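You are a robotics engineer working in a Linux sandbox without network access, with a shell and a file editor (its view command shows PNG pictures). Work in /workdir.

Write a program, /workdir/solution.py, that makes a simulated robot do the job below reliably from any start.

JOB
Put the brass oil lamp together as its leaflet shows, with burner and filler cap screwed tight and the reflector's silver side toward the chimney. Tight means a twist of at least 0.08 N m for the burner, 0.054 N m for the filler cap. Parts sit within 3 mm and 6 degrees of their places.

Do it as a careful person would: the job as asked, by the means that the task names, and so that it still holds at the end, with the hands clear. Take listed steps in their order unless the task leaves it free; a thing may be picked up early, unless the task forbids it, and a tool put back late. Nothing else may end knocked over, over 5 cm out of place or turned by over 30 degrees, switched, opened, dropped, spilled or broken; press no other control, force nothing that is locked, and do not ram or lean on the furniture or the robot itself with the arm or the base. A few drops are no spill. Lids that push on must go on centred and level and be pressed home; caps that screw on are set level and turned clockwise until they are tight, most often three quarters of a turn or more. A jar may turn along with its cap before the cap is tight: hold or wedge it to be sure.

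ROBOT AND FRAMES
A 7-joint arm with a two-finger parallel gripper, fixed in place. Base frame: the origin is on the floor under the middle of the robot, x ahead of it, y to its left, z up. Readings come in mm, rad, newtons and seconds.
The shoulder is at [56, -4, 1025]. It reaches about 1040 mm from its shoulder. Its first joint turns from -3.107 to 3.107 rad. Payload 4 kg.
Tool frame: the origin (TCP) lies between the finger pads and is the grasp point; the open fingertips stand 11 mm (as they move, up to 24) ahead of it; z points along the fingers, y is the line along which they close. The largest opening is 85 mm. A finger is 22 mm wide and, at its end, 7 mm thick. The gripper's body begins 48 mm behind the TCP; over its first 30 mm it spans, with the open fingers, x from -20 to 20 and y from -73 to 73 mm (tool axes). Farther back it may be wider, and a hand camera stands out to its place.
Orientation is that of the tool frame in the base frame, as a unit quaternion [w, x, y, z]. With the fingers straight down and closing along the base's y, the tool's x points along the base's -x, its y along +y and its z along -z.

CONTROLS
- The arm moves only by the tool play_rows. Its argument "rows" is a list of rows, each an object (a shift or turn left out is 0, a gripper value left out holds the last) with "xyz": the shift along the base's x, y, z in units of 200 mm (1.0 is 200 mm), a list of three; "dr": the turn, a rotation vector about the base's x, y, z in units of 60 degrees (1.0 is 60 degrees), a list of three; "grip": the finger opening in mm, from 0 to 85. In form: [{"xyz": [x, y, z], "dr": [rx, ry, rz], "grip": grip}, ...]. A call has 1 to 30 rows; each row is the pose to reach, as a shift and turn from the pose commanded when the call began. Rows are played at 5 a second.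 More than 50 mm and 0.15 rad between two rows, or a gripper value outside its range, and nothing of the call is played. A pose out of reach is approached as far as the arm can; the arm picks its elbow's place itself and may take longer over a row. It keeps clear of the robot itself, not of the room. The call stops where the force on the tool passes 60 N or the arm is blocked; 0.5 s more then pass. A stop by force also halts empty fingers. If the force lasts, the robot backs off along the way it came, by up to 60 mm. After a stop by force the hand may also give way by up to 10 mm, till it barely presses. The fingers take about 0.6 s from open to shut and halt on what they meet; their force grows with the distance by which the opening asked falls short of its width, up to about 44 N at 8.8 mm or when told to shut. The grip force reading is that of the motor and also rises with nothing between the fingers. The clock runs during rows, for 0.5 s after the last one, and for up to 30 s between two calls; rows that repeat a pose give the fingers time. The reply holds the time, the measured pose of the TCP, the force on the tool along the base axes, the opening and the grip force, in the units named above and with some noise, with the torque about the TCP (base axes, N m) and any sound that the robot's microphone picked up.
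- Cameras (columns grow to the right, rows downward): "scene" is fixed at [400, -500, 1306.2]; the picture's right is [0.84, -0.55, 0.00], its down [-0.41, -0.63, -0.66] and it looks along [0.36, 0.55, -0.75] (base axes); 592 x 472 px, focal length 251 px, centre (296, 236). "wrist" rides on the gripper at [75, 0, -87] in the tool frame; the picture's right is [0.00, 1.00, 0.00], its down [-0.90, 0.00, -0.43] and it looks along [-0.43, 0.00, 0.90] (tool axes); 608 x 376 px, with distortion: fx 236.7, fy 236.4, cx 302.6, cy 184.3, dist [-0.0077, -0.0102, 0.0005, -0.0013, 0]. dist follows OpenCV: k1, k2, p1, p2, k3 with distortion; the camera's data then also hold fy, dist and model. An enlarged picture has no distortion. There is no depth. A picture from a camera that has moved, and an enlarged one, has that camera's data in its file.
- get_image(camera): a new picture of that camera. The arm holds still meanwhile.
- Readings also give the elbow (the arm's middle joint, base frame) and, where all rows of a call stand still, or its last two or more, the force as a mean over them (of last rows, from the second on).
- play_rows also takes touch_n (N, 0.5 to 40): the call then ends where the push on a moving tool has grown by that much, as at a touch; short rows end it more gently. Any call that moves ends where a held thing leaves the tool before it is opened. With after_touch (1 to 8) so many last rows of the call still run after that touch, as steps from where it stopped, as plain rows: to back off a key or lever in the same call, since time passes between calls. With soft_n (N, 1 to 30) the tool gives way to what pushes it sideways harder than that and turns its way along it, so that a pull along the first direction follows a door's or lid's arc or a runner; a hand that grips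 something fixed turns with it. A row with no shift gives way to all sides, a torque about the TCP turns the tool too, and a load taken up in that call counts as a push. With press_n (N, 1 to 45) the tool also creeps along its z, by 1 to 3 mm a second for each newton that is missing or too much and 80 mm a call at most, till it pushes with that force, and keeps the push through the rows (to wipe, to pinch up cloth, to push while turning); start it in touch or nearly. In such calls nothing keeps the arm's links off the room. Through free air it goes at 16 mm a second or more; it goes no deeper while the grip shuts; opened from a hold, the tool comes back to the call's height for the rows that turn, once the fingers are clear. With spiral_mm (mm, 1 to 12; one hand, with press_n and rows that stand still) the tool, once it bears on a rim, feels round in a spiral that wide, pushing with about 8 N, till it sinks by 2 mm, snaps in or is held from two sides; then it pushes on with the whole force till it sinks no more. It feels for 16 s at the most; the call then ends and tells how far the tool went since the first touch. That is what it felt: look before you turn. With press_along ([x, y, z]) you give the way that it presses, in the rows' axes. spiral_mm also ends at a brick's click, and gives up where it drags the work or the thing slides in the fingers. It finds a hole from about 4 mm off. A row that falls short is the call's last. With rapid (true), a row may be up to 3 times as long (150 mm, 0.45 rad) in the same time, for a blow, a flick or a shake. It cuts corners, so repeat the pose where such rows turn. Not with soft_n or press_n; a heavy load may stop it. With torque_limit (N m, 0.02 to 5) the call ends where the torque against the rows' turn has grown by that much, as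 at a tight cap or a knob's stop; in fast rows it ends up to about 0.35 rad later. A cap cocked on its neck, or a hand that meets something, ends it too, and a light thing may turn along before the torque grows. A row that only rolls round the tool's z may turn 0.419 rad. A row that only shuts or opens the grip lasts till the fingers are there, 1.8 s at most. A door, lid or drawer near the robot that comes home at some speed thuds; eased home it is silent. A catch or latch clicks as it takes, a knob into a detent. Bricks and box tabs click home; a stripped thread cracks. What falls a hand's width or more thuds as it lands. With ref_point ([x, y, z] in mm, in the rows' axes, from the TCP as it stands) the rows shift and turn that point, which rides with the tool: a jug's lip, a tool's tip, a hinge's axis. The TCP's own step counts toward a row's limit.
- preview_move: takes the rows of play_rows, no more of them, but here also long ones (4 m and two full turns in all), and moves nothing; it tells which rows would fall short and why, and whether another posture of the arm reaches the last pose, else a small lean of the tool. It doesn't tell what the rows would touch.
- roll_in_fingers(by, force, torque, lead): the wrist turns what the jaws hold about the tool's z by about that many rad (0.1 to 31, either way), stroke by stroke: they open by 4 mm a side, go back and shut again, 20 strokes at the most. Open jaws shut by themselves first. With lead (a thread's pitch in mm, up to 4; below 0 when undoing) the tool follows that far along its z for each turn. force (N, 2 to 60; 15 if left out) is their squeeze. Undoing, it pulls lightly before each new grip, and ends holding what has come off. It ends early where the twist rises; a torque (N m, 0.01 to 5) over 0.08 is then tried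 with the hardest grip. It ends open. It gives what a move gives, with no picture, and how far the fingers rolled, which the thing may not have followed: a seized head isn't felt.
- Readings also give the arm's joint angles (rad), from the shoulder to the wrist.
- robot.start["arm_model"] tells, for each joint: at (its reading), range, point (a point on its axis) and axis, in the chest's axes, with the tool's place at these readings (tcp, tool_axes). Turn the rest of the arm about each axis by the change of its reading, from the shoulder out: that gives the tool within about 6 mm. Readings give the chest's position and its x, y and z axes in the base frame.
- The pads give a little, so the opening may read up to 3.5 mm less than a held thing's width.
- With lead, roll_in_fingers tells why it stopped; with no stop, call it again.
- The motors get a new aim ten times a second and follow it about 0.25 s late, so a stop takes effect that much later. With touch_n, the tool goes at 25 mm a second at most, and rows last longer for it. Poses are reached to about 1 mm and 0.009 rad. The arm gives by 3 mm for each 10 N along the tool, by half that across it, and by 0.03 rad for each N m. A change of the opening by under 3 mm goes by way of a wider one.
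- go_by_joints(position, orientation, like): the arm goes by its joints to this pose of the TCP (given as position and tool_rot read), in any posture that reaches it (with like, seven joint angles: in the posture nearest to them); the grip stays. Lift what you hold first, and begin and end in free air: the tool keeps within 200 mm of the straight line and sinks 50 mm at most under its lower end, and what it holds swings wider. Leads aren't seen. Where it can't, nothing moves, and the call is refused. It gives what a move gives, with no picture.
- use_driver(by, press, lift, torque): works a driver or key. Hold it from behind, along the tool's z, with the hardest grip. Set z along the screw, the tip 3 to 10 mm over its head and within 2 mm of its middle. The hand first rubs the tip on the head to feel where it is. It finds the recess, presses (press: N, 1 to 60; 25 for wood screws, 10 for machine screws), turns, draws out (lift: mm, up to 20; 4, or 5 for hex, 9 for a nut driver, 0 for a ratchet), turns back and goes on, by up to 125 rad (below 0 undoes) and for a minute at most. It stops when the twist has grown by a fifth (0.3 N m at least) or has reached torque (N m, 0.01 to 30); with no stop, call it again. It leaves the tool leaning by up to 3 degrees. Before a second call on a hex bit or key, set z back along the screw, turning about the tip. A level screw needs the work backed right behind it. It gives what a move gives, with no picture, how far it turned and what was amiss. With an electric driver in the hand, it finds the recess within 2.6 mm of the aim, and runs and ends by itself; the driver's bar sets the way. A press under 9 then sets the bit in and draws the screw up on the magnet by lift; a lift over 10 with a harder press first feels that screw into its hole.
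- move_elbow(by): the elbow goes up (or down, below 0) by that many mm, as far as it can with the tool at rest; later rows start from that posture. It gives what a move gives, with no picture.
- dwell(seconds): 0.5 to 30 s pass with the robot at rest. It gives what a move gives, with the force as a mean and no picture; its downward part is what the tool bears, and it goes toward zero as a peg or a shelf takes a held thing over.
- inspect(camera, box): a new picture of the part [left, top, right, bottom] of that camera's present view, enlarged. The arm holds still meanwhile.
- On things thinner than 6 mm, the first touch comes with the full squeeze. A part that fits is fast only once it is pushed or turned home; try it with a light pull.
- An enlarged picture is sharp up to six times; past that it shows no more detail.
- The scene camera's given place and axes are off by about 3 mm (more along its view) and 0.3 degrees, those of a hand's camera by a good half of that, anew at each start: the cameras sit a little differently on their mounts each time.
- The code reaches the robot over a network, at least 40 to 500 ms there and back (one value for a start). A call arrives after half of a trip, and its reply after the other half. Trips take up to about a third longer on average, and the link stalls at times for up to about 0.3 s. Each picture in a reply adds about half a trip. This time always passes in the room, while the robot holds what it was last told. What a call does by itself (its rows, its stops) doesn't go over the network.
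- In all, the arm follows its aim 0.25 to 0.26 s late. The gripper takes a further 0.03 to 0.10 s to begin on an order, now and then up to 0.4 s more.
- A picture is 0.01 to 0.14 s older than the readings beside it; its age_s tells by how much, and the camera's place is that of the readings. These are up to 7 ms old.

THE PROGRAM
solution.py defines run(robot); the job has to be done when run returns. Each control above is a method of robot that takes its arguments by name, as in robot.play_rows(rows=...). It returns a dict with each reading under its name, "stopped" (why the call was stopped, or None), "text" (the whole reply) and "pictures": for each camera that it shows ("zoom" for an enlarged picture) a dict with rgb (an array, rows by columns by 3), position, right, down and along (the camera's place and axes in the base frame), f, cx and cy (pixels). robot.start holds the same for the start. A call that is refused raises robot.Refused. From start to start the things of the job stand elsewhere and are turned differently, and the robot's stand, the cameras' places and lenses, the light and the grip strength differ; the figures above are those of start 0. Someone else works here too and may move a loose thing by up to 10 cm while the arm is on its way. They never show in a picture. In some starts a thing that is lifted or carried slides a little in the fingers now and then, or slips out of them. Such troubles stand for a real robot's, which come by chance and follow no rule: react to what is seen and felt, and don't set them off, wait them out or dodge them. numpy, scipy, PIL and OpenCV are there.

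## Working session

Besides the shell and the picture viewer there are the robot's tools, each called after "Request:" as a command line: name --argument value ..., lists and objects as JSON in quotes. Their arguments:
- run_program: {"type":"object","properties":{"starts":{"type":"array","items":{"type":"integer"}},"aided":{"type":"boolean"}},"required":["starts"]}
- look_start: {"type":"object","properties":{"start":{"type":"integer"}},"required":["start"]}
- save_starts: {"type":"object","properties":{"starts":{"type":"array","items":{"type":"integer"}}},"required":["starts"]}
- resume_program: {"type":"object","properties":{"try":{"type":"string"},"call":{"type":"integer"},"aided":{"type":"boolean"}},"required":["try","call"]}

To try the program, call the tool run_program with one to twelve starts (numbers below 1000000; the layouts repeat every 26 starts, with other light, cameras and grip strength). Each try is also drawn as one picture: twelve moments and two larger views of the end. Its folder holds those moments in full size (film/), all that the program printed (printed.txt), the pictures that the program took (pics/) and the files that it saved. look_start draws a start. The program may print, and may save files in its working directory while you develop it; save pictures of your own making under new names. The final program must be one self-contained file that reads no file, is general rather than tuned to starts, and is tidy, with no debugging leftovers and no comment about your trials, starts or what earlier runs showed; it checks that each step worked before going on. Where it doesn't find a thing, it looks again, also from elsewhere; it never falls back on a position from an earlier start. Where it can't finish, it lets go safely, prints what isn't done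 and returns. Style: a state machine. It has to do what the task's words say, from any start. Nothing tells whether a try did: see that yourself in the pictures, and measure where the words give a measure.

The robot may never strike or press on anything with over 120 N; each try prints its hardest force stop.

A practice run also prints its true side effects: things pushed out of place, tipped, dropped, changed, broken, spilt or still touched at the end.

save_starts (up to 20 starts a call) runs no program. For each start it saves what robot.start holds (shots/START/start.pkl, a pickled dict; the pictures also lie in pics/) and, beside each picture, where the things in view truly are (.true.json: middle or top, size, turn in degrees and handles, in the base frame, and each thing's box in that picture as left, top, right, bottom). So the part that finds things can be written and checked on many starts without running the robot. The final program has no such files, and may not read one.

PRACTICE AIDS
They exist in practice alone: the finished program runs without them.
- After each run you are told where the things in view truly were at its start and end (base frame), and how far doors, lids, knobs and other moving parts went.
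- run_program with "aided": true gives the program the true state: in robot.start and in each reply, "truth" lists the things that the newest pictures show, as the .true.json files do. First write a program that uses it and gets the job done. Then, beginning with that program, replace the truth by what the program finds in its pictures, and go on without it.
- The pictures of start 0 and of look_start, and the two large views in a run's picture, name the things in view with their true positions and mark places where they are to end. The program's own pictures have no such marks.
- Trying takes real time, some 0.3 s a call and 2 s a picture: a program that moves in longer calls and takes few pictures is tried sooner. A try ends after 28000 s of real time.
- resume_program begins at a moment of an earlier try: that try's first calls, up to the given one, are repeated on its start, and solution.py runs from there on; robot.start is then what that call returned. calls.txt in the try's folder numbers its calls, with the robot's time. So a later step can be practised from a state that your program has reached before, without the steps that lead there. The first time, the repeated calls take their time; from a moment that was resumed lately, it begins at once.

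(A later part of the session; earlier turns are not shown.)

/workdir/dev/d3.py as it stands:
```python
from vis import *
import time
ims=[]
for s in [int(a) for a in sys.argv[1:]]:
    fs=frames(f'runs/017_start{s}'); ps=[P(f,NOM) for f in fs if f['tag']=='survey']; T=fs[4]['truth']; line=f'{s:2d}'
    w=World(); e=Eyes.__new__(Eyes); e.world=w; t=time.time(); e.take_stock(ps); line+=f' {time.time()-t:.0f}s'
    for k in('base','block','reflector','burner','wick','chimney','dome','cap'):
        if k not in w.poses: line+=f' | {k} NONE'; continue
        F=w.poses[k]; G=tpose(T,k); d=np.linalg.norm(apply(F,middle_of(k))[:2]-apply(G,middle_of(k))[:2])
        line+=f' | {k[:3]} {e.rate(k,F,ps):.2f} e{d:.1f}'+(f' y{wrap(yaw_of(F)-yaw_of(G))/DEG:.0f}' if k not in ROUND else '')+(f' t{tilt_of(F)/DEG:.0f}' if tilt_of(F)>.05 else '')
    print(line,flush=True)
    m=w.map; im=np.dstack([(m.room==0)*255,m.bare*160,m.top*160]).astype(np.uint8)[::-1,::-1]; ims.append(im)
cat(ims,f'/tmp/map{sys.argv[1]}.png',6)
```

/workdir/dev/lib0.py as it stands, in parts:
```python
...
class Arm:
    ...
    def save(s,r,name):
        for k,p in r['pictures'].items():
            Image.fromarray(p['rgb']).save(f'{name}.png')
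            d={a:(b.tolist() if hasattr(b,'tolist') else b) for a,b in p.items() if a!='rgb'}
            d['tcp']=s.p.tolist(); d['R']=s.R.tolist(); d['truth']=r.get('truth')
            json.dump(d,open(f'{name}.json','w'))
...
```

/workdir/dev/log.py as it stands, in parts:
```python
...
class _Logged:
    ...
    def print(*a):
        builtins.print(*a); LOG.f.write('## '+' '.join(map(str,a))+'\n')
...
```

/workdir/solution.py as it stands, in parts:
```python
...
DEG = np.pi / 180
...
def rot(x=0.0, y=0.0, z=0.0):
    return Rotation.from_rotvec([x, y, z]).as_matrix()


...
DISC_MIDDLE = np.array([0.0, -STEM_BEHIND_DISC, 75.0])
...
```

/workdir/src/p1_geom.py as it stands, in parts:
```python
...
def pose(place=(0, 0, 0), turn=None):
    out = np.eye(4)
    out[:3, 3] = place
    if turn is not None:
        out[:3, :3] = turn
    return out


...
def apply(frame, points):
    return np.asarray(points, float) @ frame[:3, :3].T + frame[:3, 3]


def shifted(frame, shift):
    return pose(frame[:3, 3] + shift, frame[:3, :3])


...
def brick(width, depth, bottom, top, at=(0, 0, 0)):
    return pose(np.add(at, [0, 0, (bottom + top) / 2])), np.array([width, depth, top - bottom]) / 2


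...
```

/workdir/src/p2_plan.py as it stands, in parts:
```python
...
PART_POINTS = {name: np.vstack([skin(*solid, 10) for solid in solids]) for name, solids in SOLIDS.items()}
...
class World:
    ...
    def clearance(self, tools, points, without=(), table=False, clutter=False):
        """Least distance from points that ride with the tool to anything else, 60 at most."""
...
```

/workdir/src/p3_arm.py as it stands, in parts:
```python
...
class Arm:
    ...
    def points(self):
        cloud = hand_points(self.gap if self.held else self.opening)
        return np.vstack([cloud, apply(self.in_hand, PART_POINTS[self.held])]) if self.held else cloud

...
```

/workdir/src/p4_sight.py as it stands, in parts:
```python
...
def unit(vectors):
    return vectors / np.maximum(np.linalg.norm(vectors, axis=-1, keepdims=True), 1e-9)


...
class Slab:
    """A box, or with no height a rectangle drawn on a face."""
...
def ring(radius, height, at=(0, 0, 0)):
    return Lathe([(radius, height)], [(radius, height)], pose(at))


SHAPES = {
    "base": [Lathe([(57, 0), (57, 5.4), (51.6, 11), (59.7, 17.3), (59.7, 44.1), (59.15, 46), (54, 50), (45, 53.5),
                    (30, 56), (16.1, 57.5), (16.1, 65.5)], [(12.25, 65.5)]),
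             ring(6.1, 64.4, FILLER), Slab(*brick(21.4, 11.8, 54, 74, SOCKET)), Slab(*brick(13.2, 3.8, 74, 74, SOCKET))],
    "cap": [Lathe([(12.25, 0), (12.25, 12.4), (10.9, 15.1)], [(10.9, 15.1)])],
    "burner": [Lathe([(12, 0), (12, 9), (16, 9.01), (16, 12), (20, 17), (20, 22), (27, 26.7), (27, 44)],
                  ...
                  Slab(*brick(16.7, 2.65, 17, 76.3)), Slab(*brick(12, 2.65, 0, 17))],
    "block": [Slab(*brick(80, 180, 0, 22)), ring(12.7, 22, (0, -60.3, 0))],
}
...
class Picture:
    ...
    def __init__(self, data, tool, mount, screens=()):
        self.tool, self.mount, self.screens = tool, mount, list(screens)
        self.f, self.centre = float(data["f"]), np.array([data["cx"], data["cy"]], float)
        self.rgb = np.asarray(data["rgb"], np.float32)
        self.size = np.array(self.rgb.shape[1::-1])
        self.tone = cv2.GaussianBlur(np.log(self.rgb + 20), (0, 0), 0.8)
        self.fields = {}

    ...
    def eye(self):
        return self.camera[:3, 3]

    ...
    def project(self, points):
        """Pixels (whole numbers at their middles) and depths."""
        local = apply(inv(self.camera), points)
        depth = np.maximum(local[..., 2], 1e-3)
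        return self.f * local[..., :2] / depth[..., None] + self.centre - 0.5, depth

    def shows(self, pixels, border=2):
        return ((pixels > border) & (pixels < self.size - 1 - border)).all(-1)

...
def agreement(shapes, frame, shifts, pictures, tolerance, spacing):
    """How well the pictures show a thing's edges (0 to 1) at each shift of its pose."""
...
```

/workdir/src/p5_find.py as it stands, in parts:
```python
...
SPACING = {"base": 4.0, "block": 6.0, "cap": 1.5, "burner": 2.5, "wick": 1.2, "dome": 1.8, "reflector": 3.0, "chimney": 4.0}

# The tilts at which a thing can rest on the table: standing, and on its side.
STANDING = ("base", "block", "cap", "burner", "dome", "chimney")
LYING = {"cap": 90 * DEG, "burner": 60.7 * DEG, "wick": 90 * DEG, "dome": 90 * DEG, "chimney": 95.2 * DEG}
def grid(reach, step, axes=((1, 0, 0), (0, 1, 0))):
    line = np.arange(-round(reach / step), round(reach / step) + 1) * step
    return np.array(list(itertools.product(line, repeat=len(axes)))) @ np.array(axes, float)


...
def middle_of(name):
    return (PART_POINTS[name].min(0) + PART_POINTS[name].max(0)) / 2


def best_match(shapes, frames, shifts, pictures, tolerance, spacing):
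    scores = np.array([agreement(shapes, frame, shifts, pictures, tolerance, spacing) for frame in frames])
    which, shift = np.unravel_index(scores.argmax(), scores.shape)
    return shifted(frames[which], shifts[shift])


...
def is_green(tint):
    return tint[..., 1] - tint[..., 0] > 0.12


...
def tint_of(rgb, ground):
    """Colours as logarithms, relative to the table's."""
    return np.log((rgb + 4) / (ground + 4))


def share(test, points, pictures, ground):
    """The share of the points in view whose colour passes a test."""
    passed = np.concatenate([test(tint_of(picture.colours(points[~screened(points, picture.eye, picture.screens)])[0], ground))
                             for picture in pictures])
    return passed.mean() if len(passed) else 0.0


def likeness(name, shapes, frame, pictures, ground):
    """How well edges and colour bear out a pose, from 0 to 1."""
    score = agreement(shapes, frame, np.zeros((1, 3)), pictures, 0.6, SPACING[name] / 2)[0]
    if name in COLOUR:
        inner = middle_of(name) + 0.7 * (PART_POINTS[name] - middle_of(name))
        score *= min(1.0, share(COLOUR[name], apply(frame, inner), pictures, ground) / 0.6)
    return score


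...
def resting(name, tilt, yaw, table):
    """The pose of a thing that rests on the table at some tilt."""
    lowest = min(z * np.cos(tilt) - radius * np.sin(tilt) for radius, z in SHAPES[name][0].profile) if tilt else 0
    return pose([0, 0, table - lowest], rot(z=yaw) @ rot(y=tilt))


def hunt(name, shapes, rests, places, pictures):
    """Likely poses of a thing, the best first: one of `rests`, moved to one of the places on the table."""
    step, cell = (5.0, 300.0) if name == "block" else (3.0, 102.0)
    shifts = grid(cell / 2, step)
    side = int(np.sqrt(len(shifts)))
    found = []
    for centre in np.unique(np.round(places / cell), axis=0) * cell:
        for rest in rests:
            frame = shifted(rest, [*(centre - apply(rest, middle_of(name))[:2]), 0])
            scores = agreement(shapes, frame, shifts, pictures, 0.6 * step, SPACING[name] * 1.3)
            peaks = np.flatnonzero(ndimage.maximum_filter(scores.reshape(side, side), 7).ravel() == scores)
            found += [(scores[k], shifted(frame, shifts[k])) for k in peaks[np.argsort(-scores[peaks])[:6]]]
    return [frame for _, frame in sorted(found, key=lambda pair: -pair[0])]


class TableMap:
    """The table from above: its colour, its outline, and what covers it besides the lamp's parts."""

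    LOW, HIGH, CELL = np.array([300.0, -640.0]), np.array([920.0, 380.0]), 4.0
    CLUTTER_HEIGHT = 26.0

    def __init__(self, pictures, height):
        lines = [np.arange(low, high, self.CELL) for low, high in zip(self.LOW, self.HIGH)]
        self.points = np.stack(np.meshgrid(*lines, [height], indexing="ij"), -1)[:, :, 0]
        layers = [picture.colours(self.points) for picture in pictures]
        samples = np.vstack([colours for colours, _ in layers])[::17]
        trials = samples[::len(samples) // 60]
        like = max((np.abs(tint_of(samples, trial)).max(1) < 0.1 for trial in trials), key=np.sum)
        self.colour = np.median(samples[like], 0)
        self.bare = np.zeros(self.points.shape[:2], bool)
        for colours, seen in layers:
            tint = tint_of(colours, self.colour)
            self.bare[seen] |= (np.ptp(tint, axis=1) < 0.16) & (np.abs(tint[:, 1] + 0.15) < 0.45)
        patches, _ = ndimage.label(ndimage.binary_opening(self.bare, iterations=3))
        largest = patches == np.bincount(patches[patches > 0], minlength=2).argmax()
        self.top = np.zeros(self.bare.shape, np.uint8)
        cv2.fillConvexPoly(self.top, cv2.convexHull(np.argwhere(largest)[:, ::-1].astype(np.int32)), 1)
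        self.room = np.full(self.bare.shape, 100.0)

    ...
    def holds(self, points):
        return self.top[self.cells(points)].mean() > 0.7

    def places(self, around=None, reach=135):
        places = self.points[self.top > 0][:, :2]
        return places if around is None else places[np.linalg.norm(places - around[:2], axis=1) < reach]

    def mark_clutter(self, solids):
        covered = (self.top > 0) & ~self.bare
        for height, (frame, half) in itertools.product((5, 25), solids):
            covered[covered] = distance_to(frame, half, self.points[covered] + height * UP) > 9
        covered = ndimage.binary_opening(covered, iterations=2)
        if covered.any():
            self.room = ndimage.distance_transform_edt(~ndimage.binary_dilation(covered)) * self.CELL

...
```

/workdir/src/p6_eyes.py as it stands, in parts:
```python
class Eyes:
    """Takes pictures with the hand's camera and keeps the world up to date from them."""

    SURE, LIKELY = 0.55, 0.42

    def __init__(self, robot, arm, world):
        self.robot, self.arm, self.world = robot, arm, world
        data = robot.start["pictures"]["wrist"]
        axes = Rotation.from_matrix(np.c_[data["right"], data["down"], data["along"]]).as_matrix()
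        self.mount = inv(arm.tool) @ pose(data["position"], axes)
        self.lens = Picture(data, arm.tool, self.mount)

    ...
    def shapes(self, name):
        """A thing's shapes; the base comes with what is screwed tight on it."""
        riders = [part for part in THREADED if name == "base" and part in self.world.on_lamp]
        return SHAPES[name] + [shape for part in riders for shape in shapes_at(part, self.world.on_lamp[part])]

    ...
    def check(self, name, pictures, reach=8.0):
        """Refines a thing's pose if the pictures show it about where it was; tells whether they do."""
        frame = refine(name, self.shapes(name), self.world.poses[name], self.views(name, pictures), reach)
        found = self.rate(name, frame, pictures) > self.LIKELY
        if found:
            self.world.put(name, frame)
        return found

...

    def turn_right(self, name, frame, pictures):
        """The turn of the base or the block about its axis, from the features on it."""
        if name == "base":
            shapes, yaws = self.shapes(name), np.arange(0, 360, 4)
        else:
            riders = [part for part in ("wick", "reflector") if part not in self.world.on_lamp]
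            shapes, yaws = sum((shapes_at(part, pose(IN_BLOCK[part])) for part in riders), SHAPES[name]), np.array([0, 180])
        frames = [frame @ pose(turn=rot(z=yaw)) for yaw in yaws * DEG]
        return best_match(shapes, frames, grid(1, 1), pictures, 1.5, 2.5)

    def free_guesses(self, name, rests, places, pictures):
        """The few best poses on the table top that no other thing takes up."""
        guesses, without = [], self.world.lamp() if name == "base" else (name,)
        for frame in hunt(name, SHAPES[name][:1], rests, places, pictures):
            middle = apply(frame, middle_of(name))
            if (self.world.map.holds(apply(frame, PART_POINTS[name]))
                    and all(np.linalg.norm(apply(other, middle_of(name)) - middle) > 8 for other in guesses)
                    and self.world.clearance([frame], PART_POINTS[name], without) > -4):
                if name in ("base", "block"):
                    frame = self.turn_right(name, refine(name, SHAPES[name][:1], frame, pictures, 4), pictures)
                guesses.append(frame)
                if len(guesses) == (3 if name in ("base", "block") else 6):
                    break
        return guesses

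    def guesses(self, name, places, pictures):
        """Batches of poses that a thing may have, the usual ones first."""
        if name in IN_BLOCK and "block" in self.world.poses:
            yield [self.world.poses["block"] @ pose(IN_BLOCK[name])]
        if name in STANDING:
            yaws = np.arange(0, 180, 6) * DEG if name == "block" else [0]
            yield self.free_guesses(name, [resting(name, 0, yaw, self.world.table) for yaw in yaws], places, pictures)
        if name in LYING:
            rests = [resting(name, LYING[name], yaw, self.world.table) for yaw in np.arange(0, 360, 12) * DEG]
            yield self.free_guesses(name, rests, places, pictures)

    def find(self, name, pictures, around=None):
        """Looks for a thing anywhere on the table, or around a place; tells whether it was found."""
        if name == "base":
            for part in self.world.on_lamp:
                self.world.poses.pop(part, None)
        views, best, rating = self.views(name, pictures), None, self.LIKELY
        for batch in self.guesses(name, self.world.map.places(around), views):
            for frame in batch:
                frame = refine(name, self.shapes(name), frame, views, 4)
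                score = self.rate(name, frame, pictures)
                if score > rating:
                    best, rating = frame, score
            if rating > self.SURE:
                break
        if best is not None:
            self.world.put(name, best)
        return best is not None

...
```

View /workdir/m.png

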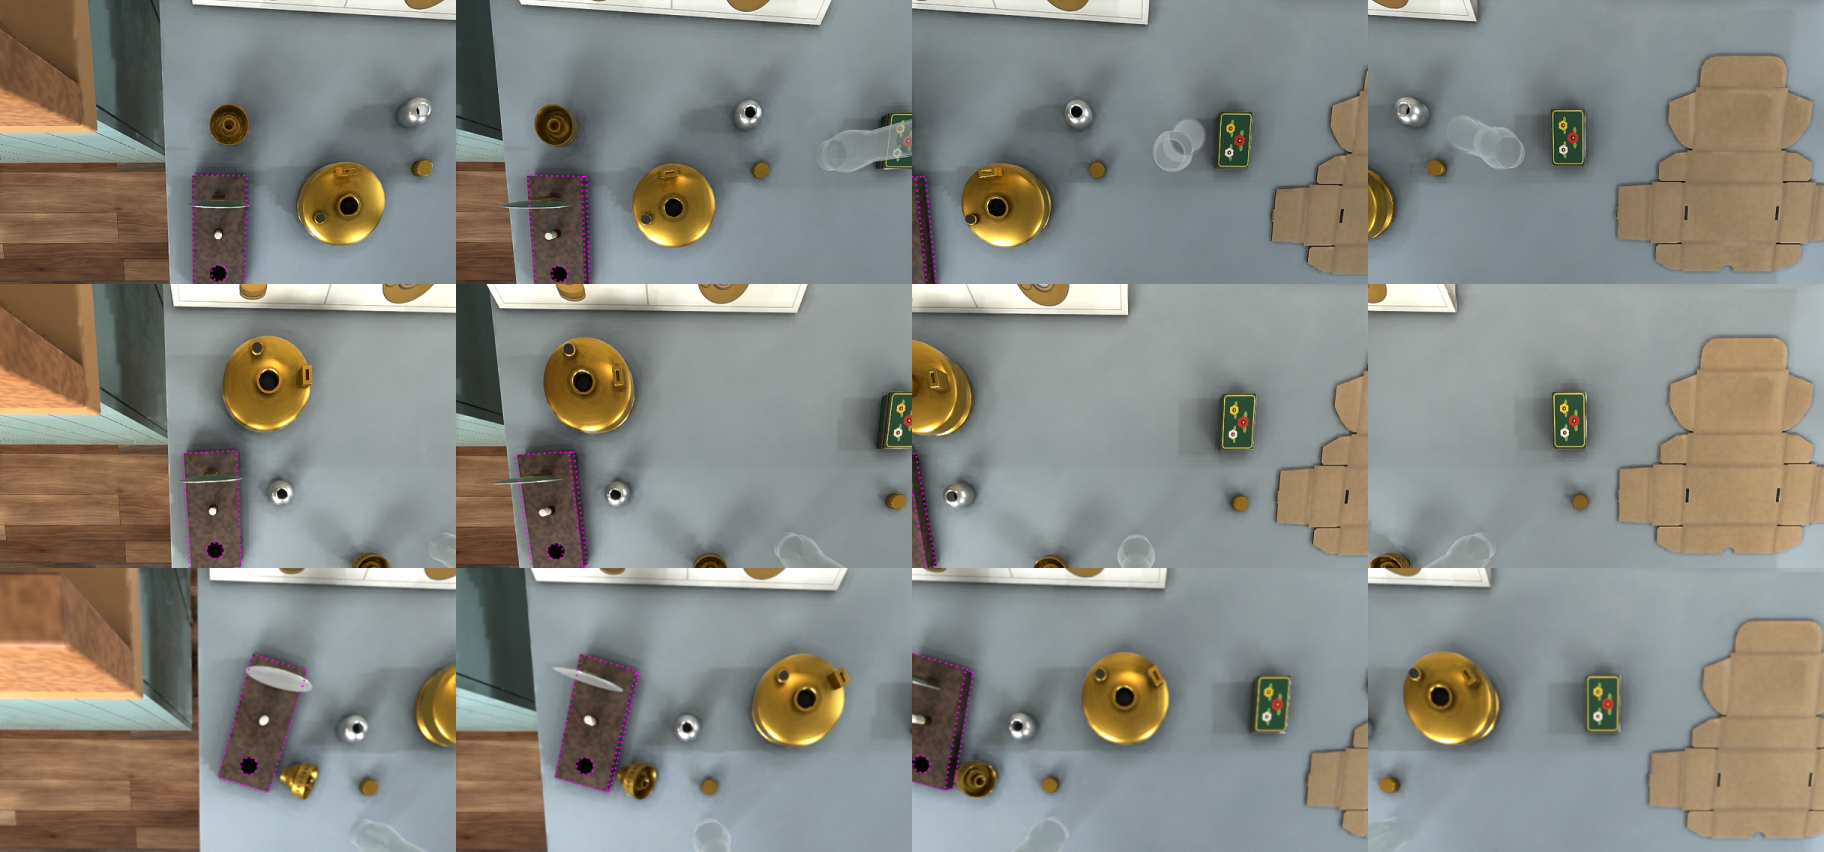

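```bash
cd /workdir && python - <<'EOF'
p=open('src/p5_find.py').read()
p=p.replace('''    return tint[..., 1] - tint[..., 0] > 0.12
''','''    return (tint[..., 1] - tint[..., 0] > 0.04) & (tint[..., 1] < -0.3)


def is_table(tint):
    return (np.abs(np.diff(tint)) < [0.07, 0.14]).all(-1) & (np.abs(tint[..., 1] + 0.15) < 0.45)
''')
p=p.replace('''def likeness(''','''def sides_agree(frame, pictures, ground):
    """The share of the reflector's disc that looks green from behind and not green from the front."""
    disc, shares = apply(frame, DISC_MIDDLE + grid(21, 7, [(1, 0, 0), (0, 0, 1)])), []
    for picture in pictures:
        behind = unit(picture.eye - disc.mean(0)) @ frame[:3, 1]
        if abs(behind) > 0.12 and picture.shows(picture.project(disc)[0]).all():
            green = share(is_green, disc, [picture], ground)
            shares.append(green if behind > 0 else 1 - green)
    return np.mean(shares) if shares else 1.0


def likeness(''')
p=p.replace('''/ 0.6)
    return score''','''/ 0.6)
    if name == "reflector":
        score *= min(1.0, sides_agree(frame, pictures, ground) / 0.6)
    return score''')
i=p.index('def hunt('); j=p.index('class TableMap')
p=p[:i]+'''def hunt(name, rests, places, pictures):
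    """Yields likely poses of a thing, the best first: one of `rests`, moved to one of the places."""
    patches, patch_of = np.unique(np.round(places / 100) * 100, axis=0, return_inverse=True)
    scores = np.zeros((len(rests), len(places)))
    rests = [shifted(rest, apply(rest, middle_of(name)) * [-1, -1, 0]) for rest in rests]
    for (k, patch), (j, rest) in itertools.product(enumerate(patches), enumerate(rests)):
        chosen = patch_of.ravel() == k
        shifts = np.pad(places[chosen] - patch, ((0, 0), (0, 1)))
        scores[j, chosen] = agreement(SHAPES[name][:1], shifted(rest, [*patch, 0]), shifts, pictures, 2.0, 1.5 * SPACING[name])
    best = scores.max(0)
    while len(best) and best.max() > 0.15:
        k = best.argmax()
        yield shifted(rests[scores[:, k].argmax()], [*places[k], 0])
        best[np.linalg.norm(places - places[k], axis=1) < 10] = 0


'''+p[j:]
p=p.replace('np.array([920.0, 380.0]), 4.0','np.array([920.0, 380.0]), 3.0')
p=p.replace('''        self.bare = np.zeros(self.points.shape[:2], bool)
        for colours, seen in layers:
            tint = tint_of(colours, self.colour)
            self.bare[seen] |= (np.ptp(tint, axis=1) < 0.16) & (np.abs(tint[:, 1] + 0.15) < 0.45)
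        patches, _ = ndimage.label(ndimage.binary_opening(self.bare, iterations=3))
''','''        votes = np.zeros(self.points.shape[:2])
        for colours, seen in layers:
            votes[seen] += is_table(tint_of(colours, self.colour))
        self.bare = votes > 0.25 * sum(seen for _, seen in layers)
        patches, _ = ndimage.label(ndimage.binary_opening(self.bare, iterations=6))
''')
p=p.replace('''    def places(self, around=None, reach=135):
        places = self.points[self.top > 0][:, :2]
        return places if around is None else places[np.linalg.norm(places - around[:2], axis=1) < reach]
''','''    def places(self, name, around=None):
        """Where a thing's middle may be: near a given place, or wherever enough of the table is covered."""
        if around is not None:
            return self.points[(self.top > 0) & (np.linalg.norm((self.points - around)[..., :2], axis=-1) < 135), :2]
        covered = ndimage.distance_transform_edt(~self.bare) * self.CELL
        return self.points[(self.top > 0) & (covered >= self.COVERS.get(name, 0)), :2]
''')
p=p.replace('''    CLUTTER_HEIGHT = 26.0
''','''    CLUTTER_HEIGHT = 26.0
    COVERS = {"base": 30, "block": 15, "burner": 5, "cap": 3}
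''')
p=p.replace("covered = ndimage.binary_opening(covered, iterations=2)","covered = ndimage.binary_opening(covered, iterations=4)")
open('src/p5_find.py','w').write(p)

p=open('src/p4_sight.py').read()
p=p.replace('''        self.rgb = np.asarray(data["rgb"], np.float32)
        self.size = np.array(self.rgb.shape[1::-1])
        self.tone = cv2.GaussianBlur(np.log(self.rgb + 20), (0, 0), 0.8)
''','''        raw = np.asarray(data["rgb"], np.float32)
        self.size = np.array(raw.shape[1::-1])
        self.rgb, self.tone = (cv2.GaussianBlur(layers, (0, 0), 0.8) for layers in (raw, np.log(raw + 20)))
''')
p=p.replace('''[Slab(*brick(80, 180, 0, 22)), ring(12.7, 22, (0, -60.3, 0))]''','''[Slab(*brick(80, 180, 0, 22))]''')
open('src/p4_sight.py','w').write(p)

p=open('src/p6_eyes.py').read()
i=p.index('    def turn_right'); j=p.index('    def find(')
p=p[:i]+'''    def free_guesses(self, name, rests, places, pictures):
        """The few best poses on the table top that no other thing takes up."""
        free = (frame for frame in hunt(name, rests, places, pictures)
                if self.world.map.holds(apply(frame, PART_POINTS[name]))
                and self.world.clearance([frame], PART_POINTS[name], (name,)) > -4)
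        guesses = list(itertools.islice(free, 3 if name in ("base", "block") else 6))
        if name != "base":
            return guesses
        spins = [pose(turn=rot(z=yaw)) for yaw in np.arange(0, 360, 4) * DEG]
        return [best_match(self.shapes(name), [frame @ spin for spin in spins], grid(2, 1), pictures, 1.5, 3.0) for frame in guesses]

    def guesses(self, name, places, pictures):
        """Batches of poses that a thing may have, the usual ones first."""
        ways = [np.eye(4), pose(turn=rot(z=np.pi))]
        if name in IN_BLOCK and "block" in self.world.poses:
            yield [self.world.poses["block"] @ way @ pose(IN_BLOCK[name]) @ facing
                   for way in ways for facing in ways[:1 if name in ROUND else 2]]
        if name in STANDING:
            yaws = np.arange(0, 180, 4) * DEG if name == "block" else [0]
            yield self.free_guesses(name, [resting(name, 0, yaw, self.world.table) for yaw in yaws], places, pictures)
        if name in LYING:
            rests = [resting(name, LYING[name], yaw, self.world.table) for yaw in np.arange(0, 360, 12) * DEG]
            yield self.free_guesses(name, rests, places, pictures)

'''+p[j:]
p=p.replace("self.world.map.places(around)","self.world.map.places(name, around)").replace("0.55, 0.42","0.52, 0.42")
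open('src/p6_eyes.py','w').write(p)
EOF
(timeout 560 python dev/d3.py 0 2 3 4 6 7 > /tmp/a.txt 2>&1 & timeout 560 python dev/d3.py 8 11 12 14 15 16 > /tmp/b.txt 2>&1; wait; cat /tmp/a.txt /tmp/b.txt); python -c "
from PIL import Image; import numpy as np
Image.fromarray(np.vstack([np.array(Image.open(f'/tmp/map{k}.png')) for k in (0,8)])).resize((1530,310)).save('m.png')"
```

```text
 0 32s | bas 0.76 e1.4 y-2 | blo 0.81 e0.8 y-180 | ref 0.85 e0.1 y1 | bur 0.86 e0.4 | wic 0.80 e0.5 | chi 0.65 e1.0 | dom 0.58 e3.1 | cap 0.70 e2.3
 2 35s | bas 0.78 e0.7 y1 | blo 0.82 e0.7 y-180 | ref 0.84 e0.6 y0 | bur 0.91 e1.1 | wic 0.71 e0.6 | chi 0.62 e1.9 | dom 0.65 e1.5 | cap 0.83 e1.8
 3 34s | bas 0.79 e2.1 y1 | blo 0.86 e2.3 y-180 | ref 0.79 e1.3 y0 | bur 0.89 e2.2 | wic 0.79 e2.5 | chi 0.66 e2.0 | dom 0.67 e2.6 | cap 0.87 e0.9
 4 38s | bas 0.72 e0.6 y-1 | blo 0.82 e0.3 y-180 | ref 0.83 e0.8 y-0 | bur 0.89 e0.8 | wic 0.77 e0.8 | chi 0.65 e2.4 | dom 0.59 e2.7 | cap 0.86 e2.3
 6 35s | bas 0.78 e1.5 y-1 | blo 0.86 e2.0 y180 | ref 0.81 e1.4 y-0 | bur 0.87 e1.2 | wic 0.76 e1.4 | chi 0.72 e1.6 | dom 0.69 e1.4 | cap 0.90 e1.8
 7 71s | bas 0.79 e0.1 y1 | blo 0.85 e1.4 y-180 | ref 0.76 e0.9 y1 | bur 0.54 e14.5 | wic 0.78 e0.9 | chi 0.53 e378.1 t96 | dom 0.69 e1.8 | cap 0.90 e0.3
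 8 37s | bas 0.79 e3.5 y0 | blo 0.85 e3.9 y-180 | ref 0.88 e3.0 y-0 | bur 0.89 e3.6 | wic 0.79 e3.0 | chi 0.67 e3.9 | dom 0.70 e4.5 | cap 0.88 e4.2
11 29s | bas 0.75 e1.5 y1 | blo 0.80 e2.5 y179 | ref 0.77 e2.1 y1 | bur 0.89 e1.2 | wic 0.76 e1.3 | chi 0.76 e0.6 | dom 0.60 e1.5 | cap 0.85 e1.8
12 32s | bas 0.79 e2.2 y0 | blo 0.85 e2.4 y-180 | ref 0.65 e1.7 y-0 | bur 0.89 e2.2 | wic 0.80 e1.6 | chi 0.65 e3.3 | dom 0.66 e0.5 | cap 0.90 e2.8
14 33s | bas 0.79 e1.0 y-0 | blo 0.84 e1.3 y-180 | ref 0.76 e0.6 y-0 | bur 0.86 e1.3 | wic 0.74 e1.4 | chi 0.61 e0.5 | dom 0.67 e0.9 | cap 0.85 e1.0
15 38s | bas 0.80 e1.9 y-0 | blo 0.81 e3.6 y180 | ref 0.57 e1.6 y-2 | bur 0.88 e1.6 | wic 0.76 e2.5 | chi 0.71 e1.4 | dom 0.66 e2.7 | cap 0.88 e2.4
16 72s | bas 0.75 e1.0 y2 | blo 0.48 e20.4 y175 | reflector NONE | bur 0.69 e3.8 | wick NONE | chi 0.58 e1.5 | dom 0.65 e2.5 | cap 0.88 e1.9
```

View /workdir/m.png

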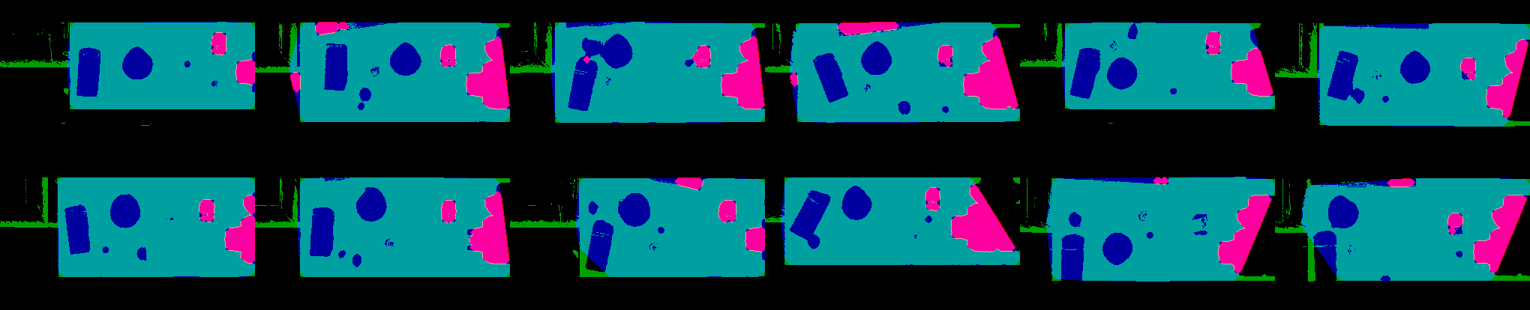

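```bash
cd /workdir && python - <<'EOF'
p=open('src/p5_find.py').read()
p=p.replace('''        cv2.fillConvexPoly(self.top, cv2.convexHull(np.argwhere(largest)[:, ::-1].astype(np.int32)), 1)
''','''        corners = cv2.boxPoints(cv2.minAreaRect(np.argwhere(largest)[:, ::-1].astype(np.int32)))
        cv2.fillConvexPoly(self.top, corners.astype(np.int32), 1)
''')
p=p.replace('''# The tilts at which''','''# The likeness at which a thing is taken as found, and that at which no other way of resting is tried.
LIKELY = {"base": 0.5, "block": 0.5, "cap": 0.52, "burner": 0.5, "wick": 0.45, "dome": 0.42, "reflector": 0.45, "chimney": 0.4}
SURE = {"base": 0.5, "block": 0.5, "cap": 0.66, "burner": 0.74, "wick": 0.55, "dome": 0.5, "reflector": 0.5, "chimney": 0.47}

# The tilts at which''')
open('src/p5_find.py','w').write(p)
p=open('src/p6_eyes.py').read()
p=p.replace("    SURE, LIKELY = 0.52, 0.42\n\n","").replace("self.LIKELY","LIKELY[name]").replace("self.SURE","SURE[name]")
open('src/p6_eyes.py','w').write(p)
EOF
python -m cProfile -s cumtime dev/d3.py 16 2>&1 | head -40 | cut -c1-200; python -c "
import numpy, cv2; print(cv2.getNumThreads()); import threadpoolctl" 2>&1 | tail -1; nproc
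```

```text
16 28s | bas 0.75 e1.0 y2 | blo 0.85 e2.1 y180 | ref 0.64 e3.3 y0 | bur 0.69 e3.8 | wic 0.75 e1.3 | chi 0.58 e1.5 | dom 0.65 e2.5 | cap 0.88 e1.9
         26756236 function calls (26739148 primitive calls) in 28.454 seconds

   Ordered by: cumulative time

   ncalls  tottime  percall  cumtime  percall filename:lineno(function)
    423/1    0.003    0.000   28.454   28.454 {built-in method builtins.exec}
        1    0.001    0.001   28.454   28.454 d3.py:1(<module>)
        1    0.000    0.000   27.898   27.898 p6_eyes.py:97(take_stock)
        8    0.001    0.000   27.828    3.479 p6_eyes.py:79(find)
    11103    0.097    0.000   23.838    0.002 p4_sight.py:173(edges_of)
     3122    1.423    0.000   23.032    0.007 p4_sight.py:206(agreement)
       18    0.000    0.000   21.628    1.202 p6_eyes.py:66(guesses)
        7    0.001    0.000   21.625    3.089 p6_eyes.py:55(free_guesses)
    11103    1.579    0.000   17.847    0.002 p4_sight.py:100(outline)
       43    0.000    0.000   16.619    0.386 p6_eyes.py:57(<genexpr>)
      134    0.120    0.001   16.596    0.124 p5_find.py:112(hunt)
     7745    2.134    0.000    8.085    0.001 p4_sight.py:21(edges)
       47    0.002    0.000    6.280    0.134 p5_find.py:31(best_match)
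    11279    2.034    0.000    5.965    0.001 p4_sight.py:115(screened)
       44    0.001    0.000    5.633    0.128 p5_find.py:94(refine)
       44    0.028    0.001    4.349    0.099 p4_sight.py:249(fit)
     1232    0.025    0.000    4.212    0.003 p4_sight.py:228(residuals)
   658326    3.209    0.000    3.209    0.000 {method 'reduce' of 'numpy.ufunc' objects}
    76373    0.793    0.000    2.581    0.000 numeric.py:1556(cross)
     7278    0.818    0.000    2.518    0.000 p4_sight.py:56(edges)
   542564    1.185    0.000    2.462    0.000 _linalg.py:2623(norm)
   311805    0.601    0.000    2.234    0.000 numeric.py:1482(moveaxis)
   144947    1.459    0.000    2.051    0.000 _index_tricks_impl.py:344(__getitem__)
    59522    1.665    0.000    1.676    0.000 p1_geom.py:46(apply)
   623611    0.875    0.000    1.378    0.000 numeric.py:1420(normalize_axis_tuple)
    82672    0.488    0.000    1.261    0.000 _function_base_impl.py:5473(insert)
     7278    0.362    0.000    1.230    0.000 p4_sight.py:67(contains)
     7745    0.795    0.000    1.078    0.000 p4_sight.py:44(contains)
   203105    0.072    0.000    1.009    0.000 {method 'sum' of 'numpy.ndarray' objects}
       58    0.002    0.000    0.950    0.016 __init__.py:1(<module>)
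   203105    0.046    0.000    0.937    0.000 _methods.py:49(_sum)
    21194    0.012    0.000    0.907    0.000 {method 'all' of 'numpy.ndarray' objects}
    21194    0.007    0.000    0.895    0.000 _methods.py:66(_all)
   105750    0.277    0.000    0.846    0.000 p4_sight.py:5(unit)
2
2
```

```bash
cd /workdir && grep -l mounts.pkl dev/*.py; cat dev/c9.py dev/c11.py | cut -c1-330 | head -60
```

```text
dev/c3.py
dev/c4.py
dev/c5.py
dev/c7.py
dev/c8.py
dev/c9.py
from bundle import *
import pickle
M=pickle.load(open('dev/mounts.pkl','rb'))
def mk(t): return [Lathe([(6,t['a0']),(20,t['a1']),(32,t['a2']),(t['r'],t['a3']),(t['r'],t['a4'])],[(t['r'],t['a3']),(t['r'],t['a4'])],pose([0,0,t['zc']],rot(x=np.pi/2))),Slab(*brick(t['w'],t['d'],t['z0'],t['z1']))]
th=dict(a0=1.5,a1=2.7,a2=4.8,a3=7.2,a4=8.8,r=42,zc=75,w=16,d=2.6,z0=17,z1=76)
groups=[]
for s in STARTS:
    fs=frames(f'runs/017_start{s}')
    for f in fs:
        if f['kind']!='zoom' or not f['tag'].endswith(' reflector'): continue
        p=P(f,M[s]); T=tpose(f['truth'],'reflector'); w=f['tag'].split()[0]
        if w in('look','grip'): T[2,3]=745
        if w not in('look','grip','lift','over'): continue
        ps=[p]
        if w=='look':
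            ps+=[q for q in (P(g,M[s]) for g in fs if g['tag']=='survey') if q.shows(q.project(T[:3,3])[0],20)]
            if s==0: ps+=[side_pic('runs/006_start0/'+n,M[s]) for n in('s_reflector','t_reflector')]+[side_pic('runs/004_start0/'+n,M[s]) for n in('refl_back','refl_top')]
        best=max(((agreement(mk(th),F,np.array([T[:3,1]*y for y in np.arange(-3,3.1,.25)]),ps[:1],.3,2),F) for a in np.arange(-2,2.1,.5) for F in [T@pose([0,0,75],rot(x=a*DEG))@pose([0,0,-75])]),key=lambda x:x[0].max())
        F=shifted(best[1],T[:3,1]*(-3+.25*best[0].argmax()))
        groups.append(dict(pics=ps,F=F,T=T,slack=[2,2,.1 if w in('look','grip') else .5,.03,.01,.02],axes=T[:3,:3],w=w,s=s))
th=bundle(mk,th,{},groups,spacing=2,iters=(1,.8,.6,.5,.4,.4))
for w in('look','grip','lift','over'):
    e=np.array([np.r_[(inv(g['T'])@g['F'])[:3,3],turn_of(g['F'][:3,:3].T@rot(z=yaw_of(g['T'])))/-DEG] for g in groups if g['w']==w]); print(' ',w,e.mean(0),e.std(0))
for g in groups:
    if g['w']=='lift':
        h=inv(g['pics'][0].tool)@g['F']; print(g['s'],h[:3,3],apply(h,[0,0,100]),h[1,1].round(2),g['pics'][0].d['gap'])
cat([cv2.resize(draw(g['pics'][0],[(mk(th),g['F'])],2.2,crop=25,spacing=2),None,fx=1,fy=1) for g in groups[28:32]+groups[36:40]],'m.png',8)
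def mb(t): return [Slab(*brick(t['w'],t['l'],0,t['h'])),ring(t['r1'],t['h'],(0,t['y1'],0))]
groups=[]
for s in STARTS[1:]:
    fs=frames(f'runs/017_start{s}'); T=tpose(fs[4]['truth'],'block'); W=tpose(fs[4]['truth'],'wick'); R=tpose(fs[4]['truth'],'reflector')
    ps=[q for q in (P(g,M[s]) for g in fs if g['tag'] in('survey','look reflector') and g['kind']=='zoom') if q.shows(q.project(T[:3,3])[0],20)]
    groups.append(dict(pics=ps,F=T,slack=[1,1,0,0,0,.02],W=W,R=R))
bundle(mb,dict(w=80,l=180,h=22,r1=12.5,y1=-60),{},groups,spacing=3)
print(np.mean([(inv(g['F'])@g['W'])[:3,3] for g in groups],0),np.mean([(inv(g['F'])@g['R'])[:3,3] for g in groups],0))
from vis import *
import re
for s in (11,3):
    c=None; out=[]
    for l in list(open(f'runs/017_start{s}/log.txt'))[:110]:
        m=re.match(r"(\d+) play_rows \{(.*?)'n': (\d+), 'g': ([\d.]+), 'd': (\[.*?\])\} t[\d.]+ p(\[.*?\])",l)
        if not m: continue
        d=np.array(eval(m[5])); p=np.array(eval(m[6]))
        if c is None or m[2] or 'stopped' in l: c=p.copy(); out.append('|'); continue
        c=c+d; e=p-c; out.append(f"{np.linalg.norm(d):.0f}:({e[0]:.1f},{e[1]:.1f},{e[2]:.1f})")
    print(' '.join(out)); print()
```

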